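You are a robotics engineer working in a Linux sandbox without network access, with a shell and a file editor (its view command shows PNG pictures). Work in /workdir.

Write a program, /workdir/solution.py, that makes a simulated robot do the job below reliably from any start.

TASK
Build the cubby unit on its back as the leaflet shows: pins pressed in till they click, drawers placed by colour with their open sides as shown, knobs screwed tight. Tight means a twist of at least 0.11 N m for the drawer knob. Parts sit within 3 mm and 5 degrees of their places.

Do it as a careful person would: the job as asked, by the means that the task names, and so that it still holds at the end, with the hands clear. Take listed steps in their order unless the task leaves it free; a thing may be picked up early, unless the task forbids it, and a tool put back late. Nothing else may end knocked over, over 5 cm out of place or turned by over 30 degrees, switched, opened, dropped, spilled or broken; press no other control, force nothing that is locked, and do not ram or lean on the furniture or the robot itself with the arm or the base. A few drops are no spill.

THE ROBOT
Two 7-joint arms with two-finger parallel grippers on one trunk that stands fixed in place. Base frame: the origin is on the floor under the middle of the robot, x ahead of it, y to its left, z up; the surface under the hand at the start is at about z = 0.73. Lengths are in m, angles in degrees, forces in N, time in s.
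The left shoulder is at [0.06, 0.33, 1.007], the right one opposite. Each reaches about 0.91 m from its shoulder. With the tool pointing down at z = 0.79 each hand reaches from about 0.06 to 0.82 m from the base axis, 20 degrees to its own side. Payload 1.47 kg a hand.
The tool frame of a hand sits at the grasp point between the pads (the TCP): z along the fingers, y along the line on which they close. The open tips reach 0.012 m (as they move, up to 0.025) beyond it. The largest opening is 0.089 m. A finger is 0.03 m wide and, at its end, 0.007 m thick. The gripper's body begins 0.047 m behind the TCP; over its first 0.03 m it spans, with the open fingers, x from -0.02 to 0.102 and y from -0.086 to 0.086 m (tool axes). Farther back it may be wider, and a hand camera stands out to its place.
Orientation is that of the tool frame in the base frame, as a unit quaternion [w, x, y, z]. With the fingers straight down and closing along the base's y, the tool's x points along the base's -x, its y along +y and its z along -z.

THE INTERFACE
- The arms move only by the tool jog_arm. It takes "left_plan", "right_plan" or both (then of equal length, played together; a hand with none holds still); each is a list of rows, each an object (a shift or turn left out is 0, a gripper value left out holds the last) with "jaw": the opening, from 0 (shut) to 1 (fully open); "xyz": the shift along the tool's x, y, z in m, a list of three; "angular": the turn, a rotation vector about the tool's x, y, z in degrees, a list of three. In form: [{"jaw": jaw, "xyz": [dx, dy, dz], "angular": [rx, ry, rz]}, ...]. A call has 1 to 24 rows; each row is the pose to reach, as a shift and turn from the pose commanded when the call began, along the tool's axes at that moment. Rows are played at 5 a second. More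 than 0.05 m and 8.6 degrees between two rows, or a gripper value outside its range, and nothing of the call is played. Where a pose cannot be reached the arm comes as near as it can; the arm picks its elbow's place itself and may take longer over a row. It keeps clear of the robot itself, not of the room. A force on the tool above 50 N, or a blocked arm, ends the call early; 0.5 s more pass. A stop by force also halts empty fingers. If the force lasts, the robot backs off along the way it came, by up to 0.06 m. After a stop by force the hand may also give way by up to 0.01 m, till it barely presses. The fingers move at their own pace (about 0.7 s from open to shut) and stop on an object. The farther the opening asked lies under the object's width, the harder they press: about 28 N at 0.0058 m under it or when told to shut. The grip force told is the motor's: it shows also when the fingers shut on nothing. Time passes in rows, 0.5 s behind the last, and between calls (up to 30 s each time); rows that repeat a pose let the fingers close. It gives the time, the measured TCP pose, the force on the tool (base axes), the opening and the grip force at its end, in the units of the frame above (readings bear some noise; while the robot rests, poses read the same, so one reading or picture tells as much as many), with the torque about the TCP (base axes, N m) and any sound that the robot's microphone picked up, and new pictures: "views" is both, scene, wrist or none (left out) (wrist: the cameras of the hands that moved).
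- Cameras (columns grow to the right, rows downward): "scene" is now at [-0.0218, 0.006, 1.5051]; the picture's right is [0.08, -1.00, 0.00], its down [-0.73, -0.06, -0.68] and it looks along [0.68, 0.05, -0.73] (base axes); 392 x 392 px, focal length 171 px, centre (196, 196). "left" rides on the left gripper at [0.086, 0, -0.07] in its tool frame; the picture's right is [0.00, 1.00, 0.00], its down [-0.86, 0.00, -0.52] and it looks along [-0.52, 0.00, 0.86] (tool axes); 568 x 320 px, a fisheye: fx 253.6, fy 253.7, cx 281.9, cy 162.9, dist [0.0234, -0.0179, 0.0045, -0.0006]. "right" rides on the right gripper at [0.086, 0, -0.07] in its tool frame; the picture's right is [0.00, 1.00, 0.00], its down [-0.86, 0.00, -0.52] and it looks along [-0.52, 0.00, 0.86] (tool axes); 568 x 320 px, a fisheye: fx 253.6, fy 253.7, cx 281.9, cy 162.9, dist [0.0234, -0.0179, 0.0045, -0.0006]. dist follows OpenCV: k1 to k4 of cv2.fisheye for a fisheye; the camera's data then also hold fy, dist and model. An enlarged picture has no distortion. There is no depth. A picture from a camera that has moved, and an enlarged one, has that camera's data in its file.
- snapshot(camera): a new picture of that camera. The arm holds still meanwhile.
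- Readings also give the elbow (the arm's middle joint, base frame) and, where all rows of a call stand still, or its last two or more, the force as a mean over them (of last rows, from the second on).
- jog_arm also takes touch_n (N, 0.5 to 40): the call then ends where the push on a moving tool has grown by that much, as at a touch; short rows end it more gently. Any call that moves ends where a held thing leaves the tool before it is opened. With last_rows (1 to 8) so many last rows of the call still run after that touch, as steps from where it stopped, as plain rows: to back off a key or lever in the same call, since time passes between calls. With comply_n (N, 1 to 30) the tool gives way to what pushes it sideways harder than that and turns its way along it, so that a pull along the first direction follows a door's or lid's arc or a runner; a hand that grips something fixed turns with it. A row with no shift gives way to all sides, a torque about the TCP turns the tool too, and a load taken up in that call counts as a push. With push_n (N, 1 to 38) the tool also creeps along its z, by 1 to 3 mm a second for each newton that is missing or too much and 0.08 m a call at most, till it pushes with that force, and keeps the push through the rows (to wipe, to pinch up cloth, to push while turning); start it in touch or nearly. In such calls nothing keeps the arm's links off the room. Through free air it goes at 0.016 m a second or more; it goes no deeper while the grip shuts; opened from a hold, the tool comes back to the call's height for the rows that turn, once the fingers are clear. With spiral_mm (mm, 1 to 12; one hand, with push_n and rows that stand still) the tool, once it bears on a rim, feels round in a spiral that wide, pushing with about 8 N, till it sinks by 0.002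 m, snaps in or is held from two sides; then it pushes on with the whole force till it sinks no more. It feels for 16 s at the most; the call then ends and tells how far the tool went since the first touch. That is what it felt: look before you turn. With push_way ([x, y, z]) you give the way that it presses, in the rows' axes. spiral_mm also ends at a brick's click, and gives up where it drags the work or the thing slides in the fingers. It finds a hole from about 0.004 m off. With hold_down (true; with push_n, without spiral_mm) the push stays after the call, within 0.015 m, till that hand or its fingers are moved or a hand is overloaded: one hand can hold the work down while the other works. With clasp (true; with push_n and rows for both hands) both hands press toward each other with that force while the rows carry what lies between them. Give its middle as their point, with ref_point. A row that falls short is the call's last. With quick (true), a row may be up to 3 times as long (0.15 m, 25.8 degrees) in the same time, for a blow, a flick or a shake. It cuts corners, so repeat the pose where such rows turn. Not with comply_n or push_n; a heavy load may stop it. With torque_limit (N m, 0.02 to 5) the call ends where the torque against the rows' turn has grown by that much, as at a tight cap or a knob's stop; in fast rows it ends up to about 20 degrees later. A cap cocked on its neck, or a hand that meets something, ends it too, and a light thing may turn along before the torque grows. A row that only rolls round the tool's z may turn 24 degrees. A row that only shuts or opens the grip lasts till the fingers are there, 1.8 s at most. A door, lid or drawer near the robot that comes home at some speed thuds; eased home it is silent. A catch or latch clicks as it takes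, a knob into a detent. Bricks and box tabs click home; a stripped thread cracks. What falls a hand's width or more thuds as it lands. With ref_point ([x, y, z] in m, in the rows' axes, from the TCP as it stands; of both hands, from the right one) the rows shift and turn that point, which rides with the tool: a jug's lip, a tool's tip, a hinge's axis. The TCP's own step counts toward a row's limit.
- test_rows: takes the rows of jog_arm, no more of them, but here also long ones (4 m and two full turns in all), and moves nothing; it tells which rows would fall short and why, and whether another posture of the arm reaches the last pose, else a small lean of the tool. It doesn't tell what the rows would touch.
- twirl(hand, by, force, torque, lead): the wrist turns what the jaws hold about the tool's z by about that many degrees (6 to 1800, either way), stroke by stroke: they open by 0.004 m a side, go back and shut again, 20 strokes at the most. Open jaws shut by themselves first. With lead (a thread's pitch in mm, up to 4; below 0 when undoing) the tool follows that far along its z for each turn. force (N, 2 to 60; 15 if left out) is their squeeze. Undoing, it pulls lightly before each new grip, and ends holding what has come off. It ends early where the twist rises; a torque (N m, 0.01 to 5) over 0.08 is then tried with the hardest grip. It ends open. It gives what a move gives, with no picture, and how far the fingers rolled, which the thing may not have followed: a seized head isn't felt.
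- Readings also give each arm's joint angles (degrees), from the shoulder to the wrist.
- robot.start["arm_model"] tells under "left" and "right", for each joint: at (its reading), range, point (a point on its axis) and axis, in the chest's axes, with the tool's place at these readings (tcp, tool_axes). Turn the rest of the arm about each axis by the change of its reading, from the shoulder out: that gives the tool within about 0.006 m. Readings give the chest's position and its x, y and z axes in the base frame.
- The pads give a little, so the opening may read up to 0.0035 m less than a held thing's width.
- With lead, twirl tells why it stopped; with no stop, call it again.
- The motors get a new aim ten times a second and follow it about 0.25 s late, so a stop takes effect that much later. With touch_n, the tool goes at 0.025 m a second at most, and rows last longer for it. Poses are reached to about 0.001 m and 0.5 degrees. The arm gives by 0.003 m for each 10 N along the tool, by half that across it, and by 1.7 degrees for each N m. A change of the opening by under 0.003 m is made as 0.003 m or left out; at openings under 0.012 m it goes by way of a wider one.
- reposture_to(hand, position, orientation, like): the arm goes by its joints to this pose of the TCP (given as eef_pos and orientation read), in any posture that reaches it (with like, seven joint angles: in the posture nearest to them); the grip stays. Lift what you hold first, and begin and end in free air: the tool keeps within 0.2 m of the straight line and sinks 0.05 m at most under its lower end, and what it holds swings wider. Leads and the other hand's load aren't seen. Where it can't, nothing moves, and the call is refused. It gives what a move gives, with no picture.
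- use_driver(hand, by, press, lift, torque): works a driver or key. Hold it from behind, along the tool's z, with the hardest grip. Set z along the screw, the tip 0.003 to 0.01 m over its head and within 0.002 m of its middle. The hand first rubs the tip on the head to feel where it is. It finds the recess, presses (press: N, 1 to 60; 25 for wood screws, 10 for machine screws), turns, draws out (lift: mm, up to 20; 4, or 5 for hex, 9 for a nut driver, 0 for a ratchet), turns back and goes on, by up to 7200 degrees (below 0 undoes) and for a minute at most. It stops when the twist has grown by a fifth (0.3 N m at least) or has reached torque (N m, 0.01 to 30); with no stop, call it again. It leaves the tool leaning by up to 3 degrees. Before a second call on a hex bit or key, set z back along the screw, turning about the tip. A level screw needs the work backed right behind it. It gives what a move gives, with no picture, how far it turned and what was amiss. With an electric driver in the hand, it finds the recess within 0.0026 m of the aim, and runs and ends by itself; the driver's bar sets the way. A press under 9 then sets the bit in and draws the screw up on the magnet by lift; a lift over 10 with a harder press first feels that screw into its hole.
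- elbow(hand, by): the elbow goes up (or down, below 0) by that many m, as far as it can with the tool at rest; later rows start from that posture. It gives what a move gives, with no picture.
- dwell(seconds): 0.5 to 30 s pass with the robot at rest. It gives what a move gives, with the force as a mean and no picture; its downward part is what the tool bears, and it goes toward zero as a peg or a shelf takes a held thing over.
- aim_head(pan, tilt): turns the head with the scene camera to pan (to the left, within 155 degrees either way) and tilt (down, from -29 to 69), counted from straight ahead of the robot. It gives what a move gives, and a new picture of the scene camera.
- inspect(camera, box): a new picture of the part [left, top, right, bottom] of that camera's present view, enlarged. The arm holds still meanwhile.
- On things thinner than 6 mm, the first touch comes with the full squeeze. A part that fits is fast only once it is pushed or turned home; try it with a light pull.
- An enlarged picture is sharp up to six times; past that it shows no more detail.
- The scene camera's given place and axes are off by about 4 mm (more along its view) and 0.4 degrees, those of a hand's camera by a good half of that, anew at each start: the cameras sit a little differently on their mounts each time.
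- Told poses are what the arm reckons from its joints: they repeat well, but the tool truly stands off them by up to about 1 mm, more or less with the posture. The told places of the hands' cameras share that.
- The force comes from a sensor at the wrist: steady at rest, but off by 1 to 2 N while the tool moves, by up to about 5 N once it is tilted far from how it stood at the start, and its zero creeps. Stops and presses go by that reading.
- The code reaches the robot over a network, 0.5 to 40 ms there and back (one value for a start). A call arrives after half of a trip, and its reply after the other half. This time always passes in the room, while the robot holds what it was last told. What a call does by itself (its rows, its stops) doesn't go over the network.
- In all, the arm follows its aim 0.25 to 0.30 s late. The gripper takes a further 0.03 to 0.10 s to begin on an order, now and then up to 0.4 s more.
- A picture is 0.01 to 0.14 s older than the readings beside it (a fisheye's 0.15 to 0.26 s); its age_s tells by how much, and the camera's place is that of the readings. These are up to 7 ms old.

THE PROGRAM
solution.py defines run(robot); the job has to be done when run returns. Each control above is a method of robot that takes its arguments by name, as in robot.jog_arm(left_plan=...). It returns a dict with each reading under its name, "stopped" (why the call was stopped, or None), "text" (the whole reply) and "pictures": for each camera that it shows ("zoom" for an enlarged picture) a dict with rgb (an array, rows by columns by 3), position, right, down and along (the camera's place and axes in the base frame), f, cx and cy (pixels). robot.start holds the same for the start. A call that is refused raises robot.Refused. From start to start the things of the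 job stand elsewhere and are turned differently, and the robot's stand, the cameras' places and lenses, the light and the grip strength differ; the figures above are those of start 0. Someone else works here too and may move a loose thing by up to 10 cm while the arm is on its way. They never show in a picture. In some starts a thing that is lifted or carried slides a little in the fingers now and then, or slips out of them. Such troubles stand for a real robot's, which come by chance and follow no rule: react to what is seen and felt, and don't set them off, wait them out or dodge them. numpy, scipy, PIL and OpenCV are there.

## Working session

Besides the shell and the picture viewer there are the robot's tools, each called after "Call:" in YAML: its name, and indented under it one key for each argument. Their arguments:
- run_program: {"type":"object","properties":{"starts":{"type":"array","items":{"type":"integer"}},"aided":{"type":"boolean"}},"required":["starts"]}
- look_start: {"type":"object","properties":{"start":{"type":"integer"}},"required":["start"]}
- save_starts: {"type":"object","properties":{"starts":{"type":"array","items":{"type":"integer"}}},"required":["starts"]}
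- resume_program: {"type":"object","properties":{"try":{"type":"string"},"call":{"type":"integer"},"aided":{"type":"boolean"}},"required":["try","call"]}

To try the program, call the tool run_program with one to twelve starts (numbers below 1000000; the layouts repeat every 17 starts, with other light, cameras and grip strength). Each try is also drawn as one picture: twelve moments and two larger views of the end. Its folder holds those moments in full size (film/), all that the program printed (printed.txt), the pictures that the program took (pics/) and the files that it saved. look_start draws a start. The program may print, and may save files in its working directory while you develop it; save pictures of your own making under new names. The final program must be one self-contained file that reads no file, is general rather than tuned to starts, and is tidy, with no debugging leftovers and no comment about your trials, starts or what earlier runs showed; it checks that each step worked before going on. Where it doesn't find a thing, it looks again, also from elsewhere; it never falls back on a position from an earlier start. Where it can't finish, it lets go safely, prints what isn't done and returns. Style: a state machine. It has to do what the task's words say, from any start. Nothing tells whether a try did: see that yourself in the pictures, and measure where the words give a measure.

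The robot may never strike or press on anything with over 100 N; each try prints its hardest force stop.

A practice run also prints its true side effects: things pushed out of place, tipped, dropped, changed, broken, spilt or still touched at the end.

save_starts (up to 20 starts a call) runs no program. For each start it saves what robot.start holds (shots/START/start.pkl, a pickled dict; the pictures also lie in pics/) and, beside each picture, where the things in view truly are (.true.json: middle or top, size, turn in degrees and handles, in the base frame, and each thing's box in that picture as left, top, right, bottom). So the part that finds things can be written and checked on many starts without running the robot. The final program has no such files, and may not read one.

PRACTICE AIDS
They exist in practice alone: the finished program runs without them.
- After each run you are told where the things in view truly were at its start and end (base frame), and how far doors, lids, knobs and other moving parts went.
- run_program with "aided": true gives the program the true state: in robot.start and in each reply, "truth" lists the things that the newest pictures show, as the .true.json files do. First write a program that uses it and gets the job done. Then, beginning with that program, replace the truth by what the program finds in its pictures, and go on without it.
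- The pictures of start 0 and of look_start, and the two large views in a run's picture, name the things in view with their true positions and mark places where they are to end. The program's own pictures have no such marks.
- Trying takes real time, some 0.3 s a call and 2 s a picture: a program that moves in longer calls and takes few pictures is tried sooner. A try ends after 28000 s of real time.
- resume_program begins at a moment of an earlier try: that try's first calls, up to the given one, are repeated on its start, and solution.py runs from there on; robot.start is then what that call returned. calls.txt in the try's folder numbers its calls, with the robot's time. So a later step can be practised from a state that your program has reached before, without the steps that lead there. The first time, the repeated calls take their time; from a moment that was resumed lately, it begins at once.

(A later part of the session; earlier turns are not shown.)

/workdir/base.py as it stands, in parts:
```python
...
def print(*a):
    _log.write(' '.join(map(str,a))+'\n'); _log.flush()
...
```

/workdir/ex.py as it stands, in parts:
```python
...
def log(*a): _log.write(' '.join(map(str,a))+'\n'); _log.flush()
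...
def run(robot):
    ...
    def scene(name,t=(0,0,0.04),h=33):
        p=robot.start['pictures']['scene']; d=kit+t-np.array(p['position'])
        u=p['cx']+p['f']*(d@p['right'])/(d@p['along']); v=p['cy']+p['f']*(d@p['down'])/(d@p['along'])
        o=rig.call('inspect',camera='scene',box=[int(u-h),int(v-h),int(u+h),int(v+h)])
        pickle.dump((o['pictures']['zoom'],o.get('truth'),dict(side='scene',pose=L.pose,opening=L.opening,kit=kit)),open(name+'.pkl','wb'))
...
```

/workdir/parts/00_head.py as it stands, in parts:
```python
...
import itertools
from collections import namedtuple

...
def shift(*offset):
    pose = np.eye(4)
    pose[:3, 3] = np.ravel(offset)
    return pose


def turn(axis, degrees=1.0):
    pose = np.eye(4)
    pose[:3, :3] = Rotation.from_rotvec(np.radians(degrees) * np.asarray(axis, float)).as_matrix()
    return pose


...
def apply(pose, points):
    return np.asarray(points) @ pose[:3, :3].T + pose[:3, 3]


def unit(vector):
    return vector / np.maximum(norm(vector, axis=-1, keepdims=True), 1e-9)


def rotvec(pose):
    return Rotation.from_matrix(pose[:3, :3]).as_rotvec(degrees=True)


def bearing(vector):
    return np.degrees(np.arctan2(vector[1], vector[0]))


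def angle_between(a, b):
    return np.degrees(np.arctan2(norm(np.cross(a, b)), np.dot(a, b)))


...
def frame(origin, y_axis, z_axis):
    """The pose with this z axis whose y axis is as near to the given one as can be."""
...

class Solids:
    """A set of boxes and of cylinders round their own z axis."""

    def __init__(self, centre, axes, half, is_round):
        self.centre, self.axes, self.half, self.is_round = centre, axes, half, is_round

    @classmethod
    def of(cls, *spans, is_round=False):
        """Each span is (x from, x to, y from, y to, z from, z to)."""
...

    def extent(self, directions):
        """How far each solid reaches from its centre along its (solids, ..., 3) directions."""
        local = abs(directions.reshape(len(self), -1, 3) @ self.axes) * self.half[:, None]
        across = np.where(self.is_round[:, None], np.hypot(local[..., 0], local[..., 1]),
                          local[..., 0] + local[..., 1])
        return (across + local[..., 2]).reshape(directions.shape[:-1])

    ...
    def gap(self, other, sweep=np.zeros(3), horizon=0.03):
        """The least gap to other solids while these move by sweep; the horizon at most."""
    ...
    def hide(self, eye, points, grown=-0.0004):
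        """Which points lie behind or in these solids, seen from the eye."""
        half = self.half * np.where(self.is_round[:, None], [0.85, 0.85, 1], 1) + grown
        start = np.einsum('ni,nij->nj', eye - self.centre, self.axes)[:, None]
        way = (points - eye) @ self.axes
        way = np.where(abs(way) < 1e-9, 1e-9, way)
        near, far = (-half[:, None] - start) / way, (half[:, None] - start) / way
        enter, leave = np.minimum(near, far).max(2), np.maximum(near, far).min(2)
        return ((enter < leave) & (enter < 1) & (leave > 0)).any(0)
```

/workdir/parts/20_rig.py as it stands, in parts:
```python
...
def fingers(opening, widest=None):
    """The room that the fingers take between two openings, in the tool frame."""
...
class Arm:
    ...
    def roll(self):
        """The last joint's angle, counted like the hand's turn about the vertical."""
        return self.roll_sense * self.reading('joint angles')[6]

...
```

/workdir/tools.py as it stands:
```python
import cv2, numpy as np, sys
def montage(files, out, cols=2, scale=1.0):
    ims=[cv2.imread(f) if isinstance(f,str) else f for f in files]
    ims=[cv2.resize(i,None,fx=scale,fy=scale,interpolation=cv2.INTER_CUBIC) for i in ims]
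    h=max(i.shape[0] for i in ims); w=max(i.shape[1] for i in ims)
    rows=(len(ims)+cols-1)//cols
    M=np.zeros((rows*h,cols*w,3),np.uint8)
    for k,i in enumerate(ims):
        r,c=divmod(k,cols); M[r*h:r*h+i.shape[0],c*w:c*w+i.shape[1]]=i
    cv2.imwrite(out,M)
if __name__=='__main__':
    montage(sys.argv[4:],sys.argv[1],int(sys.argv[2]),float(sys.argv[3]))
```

View /workdir/tmp/a.png

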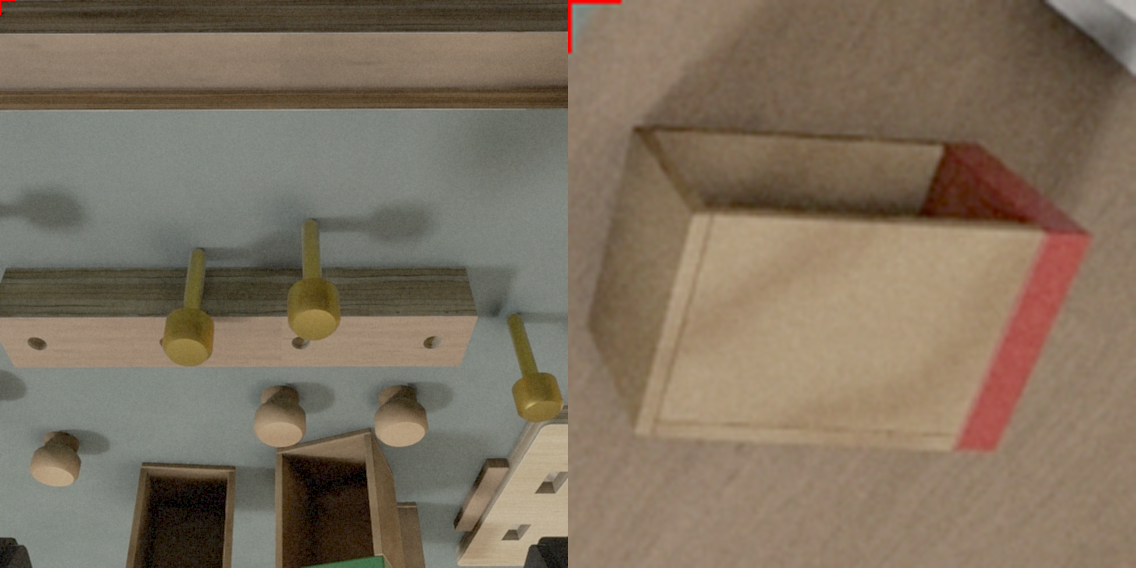

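```bash
cd /workdir; python3 - <<'E'
s=open('parts/00_head.py').read()
old=s[s.index('class Solids:'):s.index('    def extent(')]
new='''def moved(pose, step, axes):
    """The pose after a step of shift and turn that is told in the given axes."""
    return axes @ shift(step[:3]) @ turn(step[3:]) @ inv(axes) @ pose


class Table:
    """Arrays with one row for each item."""

    def __init__(self, *columns):
        self.columns = columns

    def __len__(self):
        return len(self.columns[0])

    def __add__(self, other):
        return type(self)(*map(np.concatenate, zip(self.columns, other.columns)))

    def __radd__(self, _):
        return self

    def __getitem__(self, which):
        return type(self)(*(column[which] for column in self.columns))


class Solids(Table):
    """A set of boxes and of cylinders round their own z axis."""

    def __init__(self, *columns):
        super().__init__(*columns)
        self.centre, self.axes, self.half, self.is_round = columns

    @classmethod
    def of(cls, *spans, is_round=False):
        """Each span is (x from, x to, y from, y to, z from, z to)."""
        spans = np.array(spans, float).reshape(-1, 3, 2)
        count = len(spans)
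        return cls(spans.mean(2), np.tile(np.eye(3), (count, 1, 1)),
                   abs(spans[..., 1] - spans[..., 0]) / 2, np.full(count, is_round))

    @classmethod
    def rod(cls, radius, low, high):
        return cls.of((-radius, radius, -radius, radius, low, high), is_round=True)

    def at(self, pose):
        return Solids(apply(pose, self.centre), pose[:3, :3] @ self.axes, self.half, self.is_round)

'''
s=s.replace(old,new)
s=s.replace('''        half = self.half * np.where(self.is_round[:, None], [0.85, 0.85, 1], 1) + grown
        start = np.einsum('ni,nij->nj', eye - self.centre, self.axes)[:, None]
        way = (points - eye) @ self.axes
''','''        middle = points.mean(0)
        sight = unit(middle - eye)
        spread = norm(np.cross(points - eye, sight), axis=1).max()
        near = self[norm(np.cross(self.centre - eye, sight), axis=1) < spread + norm(self.half, axis=1)]
        half = near.half * np.where(near.is_round[:, None], [0.7, 0.7, 1], 1) + grown
        start = np.einsum('ni,nij->nj', eye - near.centre, near.axes)[:, None]
        way = (points - eye) @ near.axes
''').replace('''        near, far = (-half[:, None] - start) / way, (half[:, None] - start) / way
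        enter, leave = np.minimum(near, far).max(2), np.maximum(near, far).min(2)
''','''        first, second = (-half[:, None] - start) / way, (half[:, None] - start) / way
        enter, leave = np.minimum(first, second).max(2), np.maximum(first, second).min(2)
''').replace('''        middle = points.mean(0)
        sight = unit(middle - eye)
''','''        sight = unit(points.mean(0) - eye)
''')
open('parts/00_head.py','w').write(s)
E
cat > parts/10_shapes.py <<'E'


# ---------------------------------------------------------------- the kit

BOARD, HEIGHT, SLOT = 0.012, 0.07, 0.0128
MAT_LEVEL, TABLE_LEVEL = -0.012, -0.024
COLOURS = ('wood', 'black', 'dim', 'mat', 'white', 'brass', 'red', 'yellow', 'green', 'blue')
Grip = namedtuple('Grip', 'point axis width cost')


class Marks(Table):
    """What a camera sees of a thing: points on its edges, and coloured points on its faces.

    A mark has a point, the edge's direction and the normals of the two faces that meet there,
    the radius by which the edge is eased, and a tag: EDGE, OUTLINE or the index of a colour.
    """

    EDGE, OUTLINE = -1, -2

    def __init__(self, *columns):
        super().__init__(*columns)
        self.point, self.way, self.first, self.second, self.radius, self.tag = columns

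    @classmethod
    def along(cls, start, end, first, second, radius, tag, step):
        count = max(1, round(norm(end - start) / step))
        points = start + (np.arange(count)[:, None] + 0.5) / count * (end - start)
        return cls(points, *(np.repeat([value], count, 0)
                             for value in (unit(end - start), first, second, radius, tag)))

    @classmethod
    def paint(cls, start, end, normal, colour, step):
        return cls.along(np.array(start), np.array(end), normal, normal, 0.0, COLOURS.index(colour), step)

    @classmethod
    def prism(cls, outline, low, high, wall, cap, radius=0.0, step=0.004):
        """An anticlockwise outline, drawn out along z."""
        corners = np.array([(x, y, 0) for x, y in outline])
        ends = np.roll(corners, -1, 0)
        normals = np.cross(unit(ends - corners), Z)
        marks = []
        for start, end, normal, before in zip(corners, ends, normals, np.roll(normals, 1, 0)):
            tag = cls.OUTLINE if normal @ before > 0.8 else cls.EDGE
            marks.append(cls.along(start + low * Z, start + high * Z, before, normal,
                                   radius if tag == cls.EDGE else 0.0, tag, step))
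            for level, side, share in ((low, -Z, 0.3), (high, Z, 0.7)):
                marks.append(cls.along(start + level * Z, end + level * Z, normal, side, radius, cls.EDGE, step))
                band, inset = (low + share * (high - low)) * Z, level * Z - 0.004 * normal
                marks.append(cls.paint(start + band, end + band, normal, wall, 4 * step))
                marks.append(cls.paint(start + inset, end + inset, side, cap, 3 * step))
        return sum(marks)

    def at(self, pose):
        turned = (column @ pose[:3, :3].T for column in (self.way, self.first, self.second))
        return Marks(apply(pose, self.point), *turned, self.radius, self.tag)

    def some(self, count):
        return self[np.random.default_rng(0).permutation(len(self))[:count]]


def rectangle(half_x, half_y):
    return [(-half_x, -half_y), (half_x, -half_y), (half_x, half_y), (-half_x, half_y)]


def circle(radius):
    return [(radius * np.cos(angle), radius * np.sin(angle)) for angle in np.arange(24) * np.pi / 12]


class Shape:
    """A kind of thing. Its frame lies in the middle of its top, and size is that of its main body."""

    def __init__(self, name, size, solids, marks, grips=(), turns=(0,)):
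        self.name, self.size, self.solids, self.grips = name, np.array(size), solids, grips
        self.symmetry = [turn(Z, degrees) for degrees in turns]
        self.is_round = len(turns) > 2
        self.middle = -Z * size[2] / 2
        outside = marks.point + 0.001 * unit(marks.first + marks.second)
        depth = abs((outside[:, None] - solids.centre)) - solids.half
        self.marks = marks[(depth > 0).any(2).all(1) | (marks.tag == Marks.OUTLINE)
                           | solids.is_round[depth.max(2).argmin(1)]]
        self.sample = self.marks[self.marks.tag < 0].some(150) + self.marks[self.marks.tag >= 0].some(50)


def board(name, length, face, notches=(), slots=(), tenons=()):
    """A board on edge, with notches from above, slots from below and tenons."""
    def steps(level, places, width, rise):
        return [(x + side * width / 2, level + up * rise)
                for x in places for side, up in ((-1, 0), (-1, 1), (1, 1), (1, 0))]

    end, half = length / 2, BOARD / 2
    lower = steps(-HEIGHT, slots, SLOT, 0.046) + steps(-HEIGHT, tenons, 0.024, -0.008)
    outline = [(-end, -HEIGHT), *lower, (end, -HEIGHT), (end, 0), *steps(0, notches, SLOT, -0.024)[::-1], (-end, 0)]
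    cuts = [-end, *(x + side * SLOT / 2 for x in notches + slots for side in (-1, 1)), end]
    solids = Solids.of((-end, end, -half, half, -HEIGHT * (not slots) - 0.024 * bool(slots), -0.024 * bool(notches)),
                       *((a, b, -half, half, -HEIGHT, 0) for a, b in zip(cuts[::2], cuts[1::2]) if len(cuts) > 2),
                       *((x - 0.012, x + 0.012, -half, half, -HEIGHT - 0.008, -HEIGHT) for x in tenons))
    marks = Marks.prism(outline, -half, half, 'wood', face, 0.002).at(turn(X, 90))
    places = (0, -0.035, 0.035, -0.064, 0.064) if length > 0.1 else (0,)
    grips = [Grip((x, 0, z), Y, BOARD, abs(x) * 30) for x in places for z in (-0.02, -0.05)]
    if length > 0.1:
        grips += [Grip((x, 0, -HEIGHT / 2), Z, HEIGHT, 1 + abs(x) * 10) for x in (0, -0.064, 0.064)]
    else:
        grips += [Grip((0, 0, z), X, length, 1) for z in (-0.012, -0.035, -0.058)]
    return Shape(name, (length, BOARD, HEIGHT), solids, marks, grips, (0, 180))


def drawer(colour):
    """A drawer on its back end: the front with its stud is on top, the open side faces -y."""
    x, y, wall = 0.0265, 0.025, 0.003
    body = Marks.prism(rectangle(x, y), -0.08, -0.008, 'wood', 'wood')
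    body = body[(body.tag < 0) | (body.first @ Y > -0.5)]
    mouth = Marks.prism(rectangle(x - wall, 0.037), 0, 0.02, 'dim', 'dim')
    mouth = mouth[(mouth.second @ Z > 0.5)].at(shift(0, 0.02 - y, -0.04) @ turn(X, 90))
    mouth = mouth[mouth.point[:, 2] < -0.01]
    mouth.first[:] = mouth.second
    marks = (body + mouth + Marks.prism(rectangle(x, y), -0.008, 0, colour, colour)
             + Marks.prism(rectangle(x - 0.008, y - 0.008), -0.008, 0, colour, colour))
    solids = Solids.of((-x, x, -y, y, -0.08, 0)) + Solids.rod(0.003, 0, 0.009)
    grips = [Grip((0, 0, -0.003), X, 2 * x, 0)]
    grips += [Grip((0, side * 0.017, z), X, 2 * x, 1) for side in (-1, 1) for z in (-0.008, -0.072)]
    grips += [Grip((side * 0.018, 0, z), Y, 2 * y, 2) for side in (-1, 1) for z in (-0.006, -0.074)]
    return Shape(f'{colour} drawer', (2 * x, 2 * y, 0.08), solids, marks, grips)


def turned_part(name, colour, head, head_height, stem, height, eased):
    """A round head on a stem."""
    solids = Solids.rod(head / 2, -head_height, 0) + Solids.rod(stem / 2, -height, -head_height)
    marks = (Marks.prism(circle(head / 2), -head_height, 0, colour, colour, eased)
             + Marks.prism(circle(stem / 2), -height, -head_height, colour, colour))
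    marks = marks[(marks.tag < 0) | (norm(marks.point[:, :2], axis=1) > 0.002)]
    grips = [Grip((0, 0, -head_height / 2), Y, head, 0)]
    return Shape(name, (head, head, head_height), solids, marks, grips, range(0, 360, 30))


def back_panel():
    x, y = 0.088, 0.125
    solids = Solids.of((-x, x, -y, y, -BOARD, 0))
    marks = Marks.prism(rectangle(x, y), -BOARD, 0, 'wood', 'wood')
    marks = marks[(marks.second @ Z > 0.5) & (np.minimum(*(abs(marks.point[:, :2]) - (x, y)).T) < -0.008)]
    mortise = Marks.prism(rectangle(0.0124, SLOT / 2), -BOARD, 0, 'wood', 'wood')
    mortise = mortise[(mortise.second @ Z > 0.5) & (mortise.tag < 0)]
    for place in (*itertools.product((-0.032, 0.032), (-0.1, -0.1 / 3, 0.1)), (0.032, 0.1 / 3)):
        marks += mortise.at(shift(*place, 0))
    around = Marks.prism(rectangle(x + 0.022, y + 0.022), -0.02, -BOARD, 'mat', 'mat', step=0.012)
    return Shape('back panel', (2 * x, 2 * y, BOARD), solids, marks + around[(around.first @ Z > 0.5)])


def block(name, size, colour, step=0.004):
    x, y, z = size
    return Shape(name, size, Solids.of((-x / 2, x / 2, -y / 2, y / 2, -z, 0)),
                 Marks.prism(rectangle(x / 2, y / 2), -z, 0, colour, colour, step=step), turns=(0, 180))


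PANEL = back_panel()
SIDE = board('side panel', 0.176, 'black', notches=(-0.064, 0, 0.064), tenons=(-0.032, 0.032))
SHELF = board('shelf board', 0.25, 'wood', slots=(-0.1, 0.1))
DIVIDER = board('divider', 0.051, 'black', tenons=(0,))
PIN = turned_part('locking pin', 'brass', 0.016, 0.012, 0.006, 0.048, 0.002)
KNOB = turned_part('knob', 'wood', 0.024, 0.012, 0.016, 0.022, 0.003)
DRAWERS = {colour: drawer(colour) for colour in ('red', 'yellow', 'green', 'blue')}
PIN_BLOCK = block('pin block', (0.17, 0.026, 0.026), 'wood')
LEAFLET = block('leaflet', (0.297, 0.42, 0.002), 'white', 0.01)
E
cat > parts/30_vision.py <<'E'


# ---------------------------------------------------------------- vision

BINS = 12
PALETTE = {
    # The middle and the spread of log brightness, log red / green and log green / blue.
    'wood': ((-0.5, 0.08, 0.0), (1.0, 0.2, 0.25)),
    'black': ((-1.6, -0.05, -0.15), (0.5, 0.25, 0.3)),
    'dim': ((-1.6, 0.08, 0.0), (0.6, 0.4, 0.4)),
    'mat': ((-0.6, -0.26, -0.25), (0.8, 0.1, 0.15)),
    'white': ((0.15, -0.13, -0.3), (0.4, 0.12, 0.15)),
    'brass': ((-0.5, 0.08, 0.75), (1.0, 0.2, 0.4)),
    'red': ((-0.5, 0.8, -0.25), (1.0, 0.35, 0.3)),
    'yellow': ((0.0, 0.03, 0.7), (0.7, 0.15, 0.45)),
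    'green': ((-0.4, -0.7, 0.1), (0.9, 0.3, 0.35)),
    'blue': ((-0.3, -0.6, -0.85), (0.9, 0.35, 0.35)),
}
TONES, SPREADS = np.array([PALETTE[colour] for colour in COLOURS]).transpose(1, 0, 2)
TO_TONE = np.array([[1 / 3, 1, 0], [1 / 3, -1, 1], [1 / 3, 0, -1]])


class Camera:
    """A camera's correction: how it sits on its mount, and how it renders the back panel's wood."""

    def __init__(self, name, slack):
        self.name, self.slack = name, np.repeat(slack, 3)
        self.mount = np.zeros(6)
        self.wood = np.array([5.1, 0.17, 0.33])


class View:
    """An enlarged picture, with the solids of the robot that may hide things in it."""

    def __init__(self, picture, camera, screens):
        self.camera, self.screens = camera, screens
        self.told = shift(picture['position'])
        self.told[:3, :3] = Rotation.from_matrix(
            np.column_stack([picture['right'], picture['down'], picture['along']])).as_matrix()
        self.focal, self.centre = picture['f'], np.array([picture['cx'], picture['cy']]) - 0.5
        self.image = np.log(cv2.GaussianBlur(picture['rgb'].astype(np.float32), (0, 0), 0.7) + 12)
        self.size = len(self.image)

    @property
    def pose(self):
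        return moved(self.told, self.camera.mount, self.told)

    @property
    def eye(self):
        return self.pose[:3, 3]

    def project(self, points):
        local = apply(inv(self.pose), points)
        return local[..., :2] / np.maximum(local[..., 2:], 1e-3) * self.focal + self.centre

    def rays(self, pixels):
        flat = (pixels - self.centre) / self.focal
        return np.concatenate([flat, np.ones_like(flat[..., :1])], -1) @ self.pose[:3, :3].T

    def index(self, pixels):
        """Rows and columns of these pixels, and which of them show more than the robot."""
        column, row = np.moveaxis(np.clip(pixels + 0.5, 0, self.size - 1).astype(int), -1, 0)
        return row, column, self.free[row, column]

    @cached_property
    def free(self):
        cells = np.stack(np.meshgrid(*[np.arange(2, self.size, 4.0)] * 2), -1)
        hidden = self.screens.hide(self.eye, self.eye + 2 * self.rays(cells.reshape(-1, 2)), 0.0005)
        free = ~np.kron(hidden.reshape(cells.shape[:2]), np.ones((4, 4), bool))[:self.size, :self.size]
        return ndimage.binary_erosion(free, iterations=3)

    @cached_property
    def tones(self):
        return cv2.GaussianBlur(self.image, (0, 0), 1.2) @ TO_TONE

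    @cached_property
    def edges(self):
        """For each direction, how near each pixel is to a clear edge that runs that way."""
        dx, dy = (cv2.Sobel(self.image, -1, *order, scale=1 / 8) for order in ((1, 0), (0, 1)))
        cosine, sine = (cv2.GaussianBlur(part.sum(2), (0, 0), 1) for part in (dy * dy - dx * dx, -2 * dx * dy))
        strength, angle = np.hypot(cosine, sine) ** 0.5, np.arctan2(sine, cosine)
        strength = np.maximum(strength - 2 * np.median(strength), 0)
        strength /= strength + 0.03
        maps = []
        for k in range(BINS):
            near = strength * np.exp(8 * (np.cos(angle - np.float32(2 * np.pi * k / BINS)) - 1))
            for _ in range(6):
                near = np.maximum(near, 0.72 * cv2.dilate(near, None))
            maps.append(near)
        return (np.array(maps) * 255).astype(np.uint8)

    @cached_property
    def lines(self):
        """The two ends of each straight edge in the picture."""
        finder = cv2.createLineSegmentDetector()
        channels = np.clip((self.image - 2.4) * 80, 0, 255).astype(np.uint8).transpose(2, 0, 1)
        ends = np.concatenate([np.reshape(found, (-1, 2, 2)) for found in
                               (finder.detect(channel.copy())[0] for channel in channels[::2]) if found is not None])
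        length = norm(ends[:, 1] - ends[:, 0], axis=1) * self.index(ends.mean(1))[2]
        return ends[np.argsort(-length)[:min(700, (length > 12).sum())]]

    def edge_at(self, pixels, ways):
        row, column, free = self.index(pixels)
        direction = np.rint(np.arctan2(ways[..., 1], ways[..., 0]) * (BINS / np.pi)).astype(int) % BINS
        return self.edges[direction, row, column] / 255, free

    def colour_at(self, pixels, tags):
        row, column, free = self.index(pixels)
        off = (self.tones[row, column] - self.camera.wood - TONES[tags]) / SPREADS[tags]
        return 1 / (1 + (off * off).sum(-1) ** 2 / 4), free

    def facing(self, marks, eyes):
        """Which marks face each of the eyes; these are given in the marks' frame."""
        first, second = (eyes @ normal.T > (marks.point * normal).sum(1) for normal in (marks.first, marks.second))
        return np.where(marks.tag == Marks.OUTLINE, first ^ second, first | second)

    def seen(self, marks, solids):
        """The edge marks in sight, each moved to where its eased edge shows."""
        marks = marks[(marks.tag < 0) & self.facing(marks, self.eye)]
        marks = marks[self.index(self.project(marks.point))[2]]
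        if len(marks):
            marks = marks[~solids.hide(self.eye, marks.point)]
        sight, corner = marks.point - self.eye, marks.first + marks.second
        grazing = unit(np.cross(sight, marks.way))
        grazing *= np.sign((grazing * corner).sum(1, keepdims=True))
        on_outline = (sight * marks.first).sum(1) * (sight * marks.second).sum(1) < 0
        bulge = np.where(on_outline[:, None], grazing, unit(corner))
        return marks.point + marks.radius[:, None] * (bulge - corner), marks.way, on_outline

    def offsets(self, points, ways, reach):
        """How far the picture's edges lie from the points: the normals, the distances and their weights."""
        sight = points - self.eye
        normals = unit(np.cross(sight, ways))
        pixels = self.project(points)
        across, along = ((self.project(points + 1e-4 * way) - pixels) * 1e4 for way in (normals, ways))
        reach = np.maximum(reach, 1.5 / norm(across, axis=1))[:, None]
        steps = np.linspace(-1.5, 1.5, 31) * reach
        spots = pixels[:, None] + steps[..., None] * across[:, None]

        def sample(aside):
            where = (spots + aside[:, None]).astype(np.float32)
            return cv2.remap(self.image, where, None, cv2.INTER_LINEAR, borderMode=cv2.BORDER_REPLICATE)

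        slope = norm(sum(sample(k * unit(along) + 0.7 * unit(across)) - sample(k * unit(along) - 0.7 * unit(across))
                         for k in (-1.5, 0, 1.5)), axis=2) / 4.2
        peaks = (slope[:, 1:-1] >= slope[:, :-2]) & (slope[:, 1:-1] >= slope[:, 2:])
        best = (peaks * slope[:, 1:-1] * np.exp(-(steps / reach)[:, 1:-1] ** 2)).argmax(1) + 1
        rows = np.arange(len(points))
        before, top, after = (slope[rows, best + k] for k in (-1, 0, 1))
        finer = np.clip((before - after) / np.minimum(2 * (before - 2 * top + after), -1e-9), -1, 1)
        weights = top ** 2 / (top ** 2 + 0.04 ** 2) * norm(np.cross(unit(sight), ways), axis=1)
        return normals, steps[rows, best] + finer * 0.1 * reach[:, 0], weights


def likeness(marks, poses, views, solids=None):
    """How well the pictures show the marks at each of the poses, from 0 to 1."""
    is_edge = marks.tag < 0
    edge_marks, colour_marks = marks[is_edge], marks[~is_edge]
    totals = np.zeros((4, len(poses)))
    for view in views:
        to_camera = inv(view.pose) @ poses
        turned, offset = to_camera[:, :3, :3].transpose(0, 2, 1), to_camera[:, None, :3, 3]
        eyes = -(offset @ to_camera[:, :3, :3])[:, 0]
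        for k, some in ((0, edge_marks), (2, colour_marks)):
            shown = view.facing(some, eyes)
            local = (some.point @ turned + offset)[shown]
            flat = local[:, :2] / np.maximum(local[:, 2:], 1e-3)
            which, mark = np.nonzero(shown)
            if k == 0:
                ways = (some.way @ turned)[shown]
                value, free = view.edge_at(flat * view.focal + view.centre, ways[:, :2] - flat * ways[:, 2:])
            else:
                value, free = view.colour_at(flat * view.focal + view.centre, some.tag[mark])
            if solids is not None and len(local):
                free &= ~solids.hide(view.eye, apply(view.pose, local))
            totals[k:k + 2] += [np.bincount(which, weights, len(poses)) for weights in (value * free, free)]
    return totals[0] / (totals[1] + 0.04 * len(edge_marks)) * (totals[2] / (totals[3] + 0.02 * len(colour_marks)))


def climb(shape, poses, views, slack, axes=None, keep=30):
    """The best of the poses, each improved by random steps of about the slack in the given axes."""
    random = np.random.default_rng(0)
    scores = np.concatenate([likeness(shape.sample, poses[k:k + 2000], views) for k in range(0, len(poses), 2000)])
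    chosen = []
    for pose in poses[np.argsort(-scores)[:40 * keep]]:
        if len(chosen) < keep and all(abs(pose - other)[:3].T.dot([1, 1, 1]) @ [1, 1, 1, 100] > 0.8
                                      for other in chosen):
            chosen.append(pose)
    poses = np.array(chosen)
    for scale in (1, 0.7, 0.5, 0.35, 0.25, 0.15):
        steps = random.normal(size=(len(poses), 30, 6)) * slack * scale * (random.random((len(poses), 30, 6)) < 0.6)
        steps[:, 0] = 0
        motions = np.tile(np.eye(4), (len(poses), 30, 1, 1))
        motions[..., :3, 3] = steps[..., :3]
        motions[..., :3, :3] = Rotation.from_rotvec(steps[..., 3:].reshape(-1, 3), True).as_matrix().reshape(-1, 30, 3, 3)
        pivots = np.array([shift(apply(pose, shape.middle)) if axes is None else axes for pose in poses])[:, None]
        trials = pivots @ motions @ inv(pivots) @ poses[:, None]
        scores = likeness(shape.sample, trials.reshape(-1, 4, 4), views).reshape(-1, 30)
        poses = trials[np.arange(len(poses)), scores.argmax(1)]
    return poses[np.argsort(-scores.max(1))]


def refine(shape, pose, views, solids, slack, axes=None, cameras=(), reaches=(0.003, 0.002, 0.0013, 0.001)):
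    """Fits the shape's edges to the pictures; the listed cameras are corrected along with it."""
    axes = shift(apply(pose, shape.middle)) if axes is None else axes
    stiffness = np.diag(np.concatenate([slack, *(camera.slack for camera in cameras)]) ** -2.0)
    state = np.concatenate([np.zeros(6), *(camera.mount for camera in cameras)])

    def rates(points, normals, origin):
        return np.hstack([normals @ origin[:3, :3],
                          np.radians(np.cross(points - origin[:3, 3], normals)) @ origin[:3, :3]])

    for reach in reaches:
        now, found = moved(pose, state[:6], axes), []
        for view in views:
            points, ways, on_outline = view.seen(shape.marks.at(now), solids + shape.solids.at(now))
            if len(points):
                normals, offsets, weights = view.offsets(points, ways, reach)
                rows = [rates(points, normals, axes)]
                rows += [-rates(points, normals, view.pose) * (view.camera is camera) for camera in cameras]
                found.append((np.hstack(rows), offsets, weights * (0.5 + 0.5 * on_outline)))
        if not found:
            break
        rows, offsets, weights = map(np.concatenate, zip(*found))
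        step = np.zeros_like(state)
        for width in (1, 0.6, 0.35):
            weighted = rows.T * weights / (1 + ((offsets - rows @ step) / (width * reach)) ** 2) / 0.001 ** 2
            step = np.linalg.solve(weighted @ rows + stiffness, weighted @ offsets - stiffness @ state)
        state = state + step
        for k, camera in enumerate(cameras, 1):
            camera.mount = state[6 * k:6 * k + 6]
    return moved(pose, state[:6], axes)


def straight_edges(views, low, high):
    """The straight edges in a box of space that the views agree on, as pairs of ends."""
    found = []
    for a, b in itertools.combinations(views, 2):
        rays = a.rays(a.lines), b.rays(b.lines)
        normal_a, normal_b = (unit(np.cross(ends[:, 0], ends[:, 1])) for ends in rays)
        depth = (normal_b @ (b.eye - a.eye)) / (rays[0] @ normal_b.T + 1e-12)
        middle = a.eye + np.einsum('ikj,ikx->ijx', depth, rays[0]) / 2
        i, j = np.nonzero(((middle > low) & (middle < high)).all(2) & (abs(normal_a @ normal_b.T) < 0.98))
        ends_a = a.eye + depth[i, :, j, None] * rays[0][i]
        ends_b = b.eye + rays[1][j] * ((normal_a[i] @ (a.eye - b.eye))[:, None]
                                       / (rays[1][j] * normal_a[i, None]).sum(2))[..., None]
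        way = unit(ends_a[:, 1] - ends_a[:, 0])
        span_a, span_b = (np.sort(((ends - ends_a[:, :1]) * way[:, None]).sum(2)) for ends in (ends_a, ends_b))
        span = np.column_stack([np.maximum(span_a, span_b)[:, 0], np.minimum(span_a, span_b)[:, 1]])
        good = np.diff(span)[:, 0] > np.maximum(0.011, 0.4 * np.maximum(np.diff(span_a), np.diff(span_b))[:, 0])
        found.append((ends_a[:, :1] + span[..., None] * way[:, None])[good])
    ends = np.concatenate(found)
    points = ends[:, :1] + np.linspace(0.1, 0.9, 7)[:, None] * (ends[:, 1:] - ends[:, :1])
    support = 0
    for view in views:
        pixels = view.project(points)
        value, free = view.edge_at(pixels, pixels[:, -1:] - pixels[:, :1])
        support += (free * np.maximum(value - 0.3, -0.1)).mean(1)
    ends = ends[np.argsort(-support * norm(ends[:, 1] - ends[:, 0], axis=1) ** 0.3)]
    cells = np.rint(np.hstack([ends.mean(1) / 0.005, np.diff(ends, axis=1)[:, 0] ** 2 / 0.0005]))
    return ends[np.sort(np.unique(cells, axis=0, return_index=True)[1])[:700]]


def box_guesses(shape, ends):
    """Poses at which a corner of the shape's body lies where two edges meet squarely."""
    way = unit(ends[:, 1] - ends[:, 0])
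    i, j = np.nonzero(np.triu(abs(way @ way.T) < 0.1))
    between = ends[j, 0] - ends[i, 0]
    meet = abs((between * np.cross(way[i], way[j])).sum(1)) < 0.003
    i, j, between = i[meet], j[meet], between[meet]
    corner = ends[i, 0] + way[i] * ((between * way[i]).sum(1) - (between * way[j]).sum(1)
                                    * (way[i] * way[j]).sum(1))[:, None]
    legs, spans = [], []
    for k in (i, j):
        span = ((ends[k] - corner[:, None]) * way[k, None]).sum(2)
        sign = np.sign(span.sum(1, keepdims=True))
        legs.append(way[k] * sign)
        spans.append(np.sort(span * sign))
    third = unit(np.cross(*legs))
    axes = np.stack([legs[0], np.cross(third, legs[0]), third], 2)
    poses = []
    for order in map(list, itertools.permutations(range(3))):
        size = shape.size[order]
        fits = np.all([(span[:, 0] > -0.004) & (span[:, 0] < 0.3 * length) & (span[:, 1] > 0.25 * length)
                       & (span[:, 1] < length + 0.005) for span, length in zip(spans, size)], 0)
        for side, flip_x, flip_z in itertools.product((-1, 1), (1, -1)[:3 - len(shape.symmetry)], (-1, 1)):
            own = axes[fits][:, :, np.argsort(order)]
            x, z = flip_x * own[:, :, 0], flip_z * own[:, :, 2]
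            pose = np.tile(np.eye(4), (len(own), 1, 1))
            pose[:, :3] = np.stack([x, np.cross(z, x), z, corner[fits] + axes[fits] @ (size * [1, 1, side] / 2)
                                    + z * shape.size[2] / 2], 2)
            poses.append(pose)
    return np.concatenate(poses)


def round_guesses(shape, views, low, high):
    """Poses at which the shape's head lies where the views show a round spot of its colour."""
    grid = np.stack(np.meshgrid(*map(np.arange, low, high, [0.004] * 3), indexing='ij'), -1)
    points, tag = grid.reshape(-1, 3), shape.sample.tag[-1]
    colours = [view.colour_at(view.project(points), tag) for view in views]
    count = sum(free for _, free in colours)
    likely = np.nonzero((sum(value * free for value, free in colours) > 0.45 * count) & (count > 1))[0]
    ring, score = np.array(circle(1))[::2], np.zeros(len(points))
    for view, (colour, _) in zip(views, colours):
        radius = 0.53 * shape.size[0] * view.focal / norm(points[likely] - view.eye, axis=1)
        value, free = view.edge_at(view.project(points[likely])[:, None] + radius[:, None, None] * ring,
                                   ring[:, ::-1] * [-1, 1])
        score[likely] += (value * free).mean(1) * colour[likely] / (count[likely] + 1)
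    score *= score == ndimage.maximum_filter(score.reshape(grid.shape[:3]), 5).ravel()
    leans = [turn(Z, heading) @ turn(Y, lean) for lean, step in ((0, 360), (45, 45), (90, 30), (135, 90), (180, 360))
             for heading in range(0, 360, step)]
    return np.array([shift(points[k]) @ lean @ shift(-shape.middle) for k in np.argsort(-score)[:40] for lean in leans])
E
sed -i 's/^from collections import namedtuple/from collections import namedtuple\nfrom functools import cached_property/; /least_squares/d' parts/00_head.py
cat > dev.py <<'E'
import pickle,glob,time,sys
for f in ['00_head','10_shapes','20_rig','30_vision']: exec(compile(open(f'/workdir/parts/{f}.py').read(),f,'exec'))
from tools import montage
np.set_printoptions(suppress=True,linewidth=200,precision=2)
def dirs(): return sorted(glob.glob('runs/01[012]_start*'),key=lambda s:int(s.split('start')[1]))
def cams(): return dict(left=Camera('left',(0.002,0.3)),right=Camera('right',(0.002,0.3)),scene=Camera('scene',(0.005,0.5)))
def load(f,C):
    pic,tr,rd=pickle.load(open(f,'rb'))
    scr=fingers(rd['opening']).at(rd['pose'])
    v=View(pic,C[rd['side']],scr); v.truth=tr; v.rd=rd; v.rgb=pic['rgb']; return v
def draw(v,items,solids=None,k=1):
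    im=np.clip(255*(v.rgb/255)**0.7,0,255).astype(np.uint8)[...,::-1].copy(); im[~v.free]//=2
    im=cv2.resize(im,None,fx=k,fy=k,interpolation=cv2.INTER_CUBIC)
    for sh,p in items:
        s=sh.solids.at(p)
        if solids is not None: s=s+solids
        P,W,o=v.seen(sh.marks.at(p),s)
        for q in v.project(P): cv2.circle(im,tuple(int(x) for x in (q+.5)*k),1 if k>1 else 0,(255,0,255),-1)
    return im
NONE=Solids.of((0,0,0,0,-5,-5))
def calibrated(d):
    C=cams(); vs=[load(f'{d}/{n}.pkl',C) for n in 'rc0 rc1 rc2 lc0 lc1 lc2 sc0'.split() if glob.glob(f'{d}/{n}.pkl')]
    u=shift(vs[0].rd['kit'])
    u=refine(PANEL,u,vs,NONE,np.array([.02,.02,.005,.05,.05,3]),cameras=list(C.values()),reaches=(.01,.008,.005,.003,.002,.001,.001))
    for c in C.values():
        g=apply(u,np.array([(x,y,0) for x in(-.07,0,.07) for y in np.linspace(-.11,.11,9)]))
        t=[v.tones[r[f],cc[f]] for v in vs if v.camera is c for r,cc,f in [v.index(v.project(g))]]
        if t: c.wood=np.median(np.concatenate(t),0)
    return C,u,vs
E
cat > t1.py <<'E'
from dev import *
for d in dirs():
    t=time.time(); C,u,vs=calibrated(d)
    print(d[-7:],(u[:3,3]-vs[0].rd['kit'])*1e3,rotvec(u),[(c.mount*[1e3,1e3,1e3,1,1,1]).round(1).tolist() for c in C.values()][:2],*[c.wood for c in C.values()],np.array([likeness(PANEL.marks,u[None],[v])[0] for v in vs]).min().round(2),round(time.time()-t,1))
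E
python3 t1.py
```

```text
_start0 [ 0.45  0.37 -1.66] [0.03 0.01 0.1 ] [[0.7, -1.8, 0.2, -0.2, -0.1, 0.0], [1.6, 1.5, 3.1, 0.1, -0.0, -0.1]] [5.2  0.11 0.25] [4.82 0.14 0.26] [5.1  0.17 0.33] 0.61 0.6
_start1 [0.47 0.75 1.15] [ 0.02 -0.04  0.11] [[0.6, 1.6, 5.2, 0.0, 0.0, -0.1], [0.9, 3.5, -2.2, -0.1, 0.1, 0.0]] [5.12 0.15 0.26] [5.1  0.19 0.29] [5.1  0.17 0.33] 0.55 0.5
_start2 [-0.06  0.97  1.44] [ 0.   -0.03  0.28] [[0.6, 1.2, -0.7, -0.1, 0.2, -0.2], [-1.3, 1.0, -3.7, 0.1, -0.2, -0.2]] [5.1  0.13 0.24] [5.19 0.15 0.26] [5.1  0.17 0.33] 0.58 0.5
_start3 [-0.22  0.96  1.22] [ 0.01 -0.   -0.12] [[1.5, -0.3, 2.3, 0.1, 0.3, -0.0], [0.2, 0.4, 1.7, -0.1, -0.0, 0.3]] [5.15 0.17 0.28] [5.23 0.2  0.3 ] [5.1  0.17 0.33] 0.57 0.5
_start4 [-0.06 -0.41  0.38] [-0.02  0.01 -0.12] [[0.3, -0.6, -0.3, 0.0, -0.1, 0.2], [-0.7, 0.8, 4.6, 0.4, -0.0, 0.3]] [4.94 0.16 0.32] [5.04 0.18 0.32] [5.1  0.17 0.33] 0.52 0.5
_start5 [-0.09 -0.62  1.5 ] [0.   0.   0.09] [[-0.6, 1.8, -0.8, -0.1, 0.2, -0.1], [2.1, 0.4, -0.1, 0.2, -0.2, 0.2]] [5.35 0.19 0.26] [5.26 0.13 0.21] [5.1  0.17 0.33] 0.46 0.4
_start6 [-0.98 -0.07 -0.18] [-0.02  0.01 -0.05] [[1.4, -1.1, -2.2, 0.1, 0.0, -0.1], [1.0, 0.1, -0.4, 0.1, -0.3, 0.2]] [5.26 0.16 0.23] [5.09 0.11 0.22] [5.1  0.17 0.33] 0.53 0.5
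_start7 [0.06 0.7  0.43] [-0.01  0.02  0.03] [[1.3, 0.9, -2.4, 0.2, 0.1, -0.1], [-2.3, 0.4, -2.2, -0.0, -0.1, 0.2]] [5.17 0.15 0.28] [5.15 0.15 0.27] [5.1  0.17 0.33] 0.6 0.5
_start8 [-0.53  0.4  -0.38] [ 0.05  0.   -0.03] [[1.4, 0.2, -0.2, -0.1, 0.1, -0.2], [0.0, 1.2, 1.8, -0.1, -0.2, 0.0]] [5.21 0.15 0.27] [5.22 0.13 0.29] [5.1  0.17 0.33] 0.58 0.5
_start9 [ 1.77 -0.4  -1.41] [-0.01  0.    0.2 ] [[1.6, -0.4, 5.5, 0.1, -0.1, -0.5], [-0.8, -2.6, 2.3, -0.1, -0.1, -0.3]] [5.12 0.12 0.25] [5.14 0.13 0.23] [5.1  0.17 0.33] 0.55 0.5
start10 [-0.67 -0.7  -0.25] [-0.03  0.    0.23] [[0.8, 1.9, 0.8, 0.0, 0.0, 0.0], [-3.0, 1.9, 7.3, -0.0, -0.1, 0.1]] [5.13 0.08 0.21] [5.14 0.14 0.24] [5.1  0.17 0.33] 0.6 0.5
start11 [0.14 0.64 0.97] [-0.01 -0.02 -0.08] [[-0.2, 1.6, -1.9, -0.0, 0.1, 0.2], [2.4, -0.6, -0.6, 0.0, 0.2, 0.2]] [5.22 0.08 0.17] [5.35 0.11 0.18] [5.1  0.17 0.33] 0.54 0.5
start12 [-0.43  0.13  0.17] [ 0.    0.01 -0.26] [[0.6, -2.0, 2.3, 0.2, -0.0, 0.1], [0.6, 0.6, -2.6, 0.1, 0.0, 0.3]] [5.28 0.12 0.22] [5.17 0.17 0.26] [5.1  0.17 0.33] 0.56 0.5
start13 [0.14 0.23 0.56] [-0.01  0.01  0.25] [[0.8, -0.4, 3.0, 0.3, 0.1, -0.3], [1.3, 1.6, -1.1, -0.3, 0.2, -0.1]] [5.11 0.17 0.25] [5.07 0.14 0.24] [5.1  0.17 0.33] 0.58 0.5
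start14 [ 0.64 -0.27  2.51] [-0.01 -0.02  0.06] [[-1.3, 2.0, -3.2, -0.1, 0.0, 0.0], [0.2, 0.0, -1.1, 0.1, 0.0, 0.1]] [5.1  0.17 0.23] [5.05 0.15 0.26] [5.26 0.18 0.26] 0.55 0.6
start15 [-0.64  0.65  1.26] [ 0.02  0.   -0.18] [[-1.2, 0.5, -0.1, -0.0, -0.0, 0.1], [-0.2, -0.8, -0.9, 0.1, -0.1, 0.0]] [5.18 0.15 0.28] [5.15 0.12 0.24] [5.4  0.14 0.26] 0.53 0.5
start16 [ 0.48 -0.01  1.81] [ 0.01 -0.02 -0.11] [[0.1, 0.6, 0.9, 0.1, -0.0, -0.0], [-0.4, 0.1, 1.8, 0.0, 0.2, 0.3]] [5.16 0.16 0.27] [5.13 0.19 0.29] [5.13 0.12 0.26] 0.49 0.5
```

```bash
cd /workdir; sed -i 's/np.array(\[.02,.02,.005,.05,.05,3\])/np.array([.02,.02,.00002,.01,.01,3])/' dev.py
cat >> parts/30_vision.py <<'E'


ANYHOW = np.repeat([0.003, 5.0], 3)


def sightings(shapes, views, low, high, solids):
    """Yields how well, as which shape and at which pose things show in a box of space."""
    ends = None
    for shape in shapes:
        if shape.is_round:
            poses = round_guesses(shape, views, low, high)
        else:
            ends = straight_edges(views, low, high) if ends is None else ends
            poses = box_guesses(shape, ends)
        middles = (poses @ [*shape.middle, 1])[:, :3]
        poses = poses[middles[:, 2] - abs(poses[:, 2, :3]) @ shape.size / 2 > low[2] - 0.006]
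        if not len(poses):
            continue
        for pose in climb(shape, poses, views, ANYHOW * np.repeat([1, 0.05 / max(shape.size) ** 0.999], 3)):
            if likeness(shape.sample, pose[None], views, solids + shape.solids.at(pose))[0] > 0.1:
                pose = refine(shape, pose, views, solids, ANYHOW)
                yield likeness(shape.marks, pose[None], views, solids + shape.solids.at(pose))[0], shape, pose
E
cat > t2.py <<'E'
from dev import *
ds=dirs(); group=sys.argv[1]
for k in map(int,sys.argv[2:]):
    d=ds[k]; C,u,vs=calibrated(d); kit=u[:3,3]
    names,shapes,lo,hi={'R':('rs0 rs1 rs2 rs3 sc1',[*DRAWERS.values(),PIN_BLOCK,PIN,KNOB],(-.25,-.48,-.025),(.28,-.11,.1)),
       'L':('ls0 ls2 lc0 lc1 lc2 sc2 sc0',[SIDE,SHELF,DIVIDER],(-.25,-.15,-.025),(.2,.48,.1))}[group]
    vs=[load(f'{d}/{n}.pkl',C) for n in names.split() if glob.glob(f'{d}/{n}.pkl')]
    t=time.time(); known=PANEL.solids.at(u)
    found=sorted(sightings(shapes,vs,kit+lo,kit+hi,known),key=lambda f:-f[0]); acc=[]
    print(d,round(time.time()-t,1))
    for s,sh,p in found:
        if s>0.12 and sh.solids.at(p).gap(known)>-0.003:
            known+=sh.solids.at(p); acc.append((sh,p)); m=apply(p,sh.middle)
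            tr=min(vs[0].truth,key=lambda t:norm(np.array(t['centre'])[:2]-m[:2]))
            print(' %.2f %-14s'%(s,sh.name),((m-kit)*1e3).round(1),'yaw %.0f tilt %.1f'%(bearing(p[:,0]),angle_between(Z,p[:3,2])),*([tr['name'],((m-tr['centre'])*1e3).round(1),tr['yaw']] if norm(m[:2]-tr['centre'][:2])<.02 else []))
    montage([draw(v,acc,known) for v in vs[:4]],'tmp/a.png',2,1)
E
python3 t2.py R 14; python3 t2.py L 14
```

```text
runs/012_start14 33.4
 0.63 pin block      [-159.7 -266.8    2.4] yaw -90 tilt 179.8
 0.54 knob           [ -58.7 -394.1    4.4] yaw 4 tilt 5.2
 0.53 knob           [-127.5 -205.     4. ] yaw -77 tilt 11.5 drawer knob [ 1.3 -0.3  5. ] 58.0
 0.51 yellow drawer  [ -25.5 -294.7   27.8] yaw -130 tilt 0.3 small yellow drawer [ 1.3 -0.  -4.2] -130.0
 0.51 knob           [-102.9 -339.7    5.4] yaw -30 tilt 7.6
 0.49 green drawer   [ -12.6 -183.4   27.9] yaw -176 tilt 0.9 small green drawer [ 1.2  0.2 -4.1] 4.0
 0.46 red drawer     [ 189.7 -345.9    2.6] yaw 0 tilt 90.6 small red drawer [-3.5  1.7  0.6] -28.0
 0.46 knob           [ -94.5 -251.1    4.3] yaw 6 tilt 7.9 drawer knob [ 1.3 -0.4  5.3] -90.0
 0.42 blue drawer    [  66.5 -206.4   27.3] yaw 53 tilt 0.2 small blue drawer [ 1.3  0.2 -4.7] -127.0
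 0.41 locking pin    [-206.4 -250.    31.5] yaw -9 tilt 0.7 locking pin [ 1.4 -0.4 19.5] 2.0
 0.39 knob           [ 228.1 -140.6   -5.8] yaw -16 tilt 53.3
 0.36 locking pin    [-192.6 -164.4   30.6] yaw -21 tilt 2.6 locking pin [ 1.2 -0.7 18.6] -99.0
 0.32 knob           [ 233.  -136.1   52. ] yaw 20 tilt 139.0
 0.32 locking pin    [-146.2 -306.6   31.2] yaw -97 tilt 6.5
 0.31 locking pin    [-178.4 -405.3   31. ] yaw 3 tilt 1.4
 0.28 locking pin    [ 236.1 -107.6   38.2] yaw -163 tilt 57.2
 0.22 locking pin    [ 277.4 -113.4    5.1] yaw -157 tilt 101.0
runs/012_start14 8.3
 0.64 shelf board    [-30.1 299.5  25.9] yaw 90 tilt 0.3 shelf board [ 0.7 -0.8  2.9] -90.0
 0.64 shelf board    [ 89.8 299.6  25. ] yaw 90 tilt 0.6 shelf board [ 0.6 -0.8  2. ] -90.0
 0.62 shelf board    [ 30.6 299.8  23.1] yaw 90 tilt 1.6 shelf board [ 1.4 -0.6  0.1] -90.0
 0.56 divider        [-159.8   94.6   33. ] yaw -89 tilt 0.8 divider [ 1.  -0.7  6. ] 0.0
 0.56 divider        [-161.5   -0.4   31.7] yaw -90 tilt 1.1 divider [-0.7 -0.7  4.7] 0.0
 0.54 side panel     [-149.9  269.3   31.2] yaw 90 tilt 0.4 side panel [ 0.9 -1.   4.2] 0.0
 0.51 side panel     [-90.6 269.   33.5] yaw 90 tilt 1.1 side panel [ 0.2 -1.4  6.5] 0.0
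 0.51 divider        [-159.3  -94.9   33.3] yaw 90 tilt 0.3 divider [ 1.5 -0.2  6.4] 0.0
 0.42 shelf board    [ 41.  302.   24.7] yaw 91 tilt 1.2 shelf board [11.8  1.6  1.7] -90.0
 0.26 side panel     [-102.1  266.2   49.1] yaw 90 tilt 1.3 side panel [-11.3  -4.2  22.1] 0.0
 0.25 side panel     [-79.6 274.1  19.2] yaw 90 tilt 1.4 side panel [11.1  3.8 -7.8] 0.0
```

```bash
cd /workdir; python3 -m cProfile -s cumtime t2.py R 14 | grep -E "cumtime|30_vision|00_head|10_shapes" | head -16
```

```text
   ncalls  tottime  percall  cumtime  percall filename:lineno(function)
      184    0.027    0.000   39.770    0.216 30_vision:318(sightings)
      577   19.430    0.034   31.407    0.054 30_vision:155(likeness)
        7    0.028    0.004   29.962    4.280 30_vision:180(climb)
      184    0.145    0.001    6.593    0.036 30_vision:203(refine)
     2900    3.430    0.001    5.234    0.002 30_vision:102(edge_at)
     2895    2.580    0.001    3.737    0.001 30_vision:107(colour_at)
     2841    0.466    0.000    3.535    0.001 30_vision:130(offsets)
     3777    0.130    0.000    2.459    0.001 30_vision:117(seen)
     9584    1.354    0.000    2.380    0.000 30_vision:60(index)
     6557    0.380    0.000    1.697    0.000 00_head:149(hide)
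    11364    0.090    0.000    1.653    0.000 30_vision:144(<genexpr>)
    37091    0.262    0.000    1.519    0.000 00_head:74(moved)
    36168    0.019    0.000    1.497    0.000 30_vision:44(pose)
        2    0.453    0.227    1.304    0.652 30_vision:296(round_guesses)
     9547    0.358    0.000    1.298    0.000 30_vision:112(facing)
```

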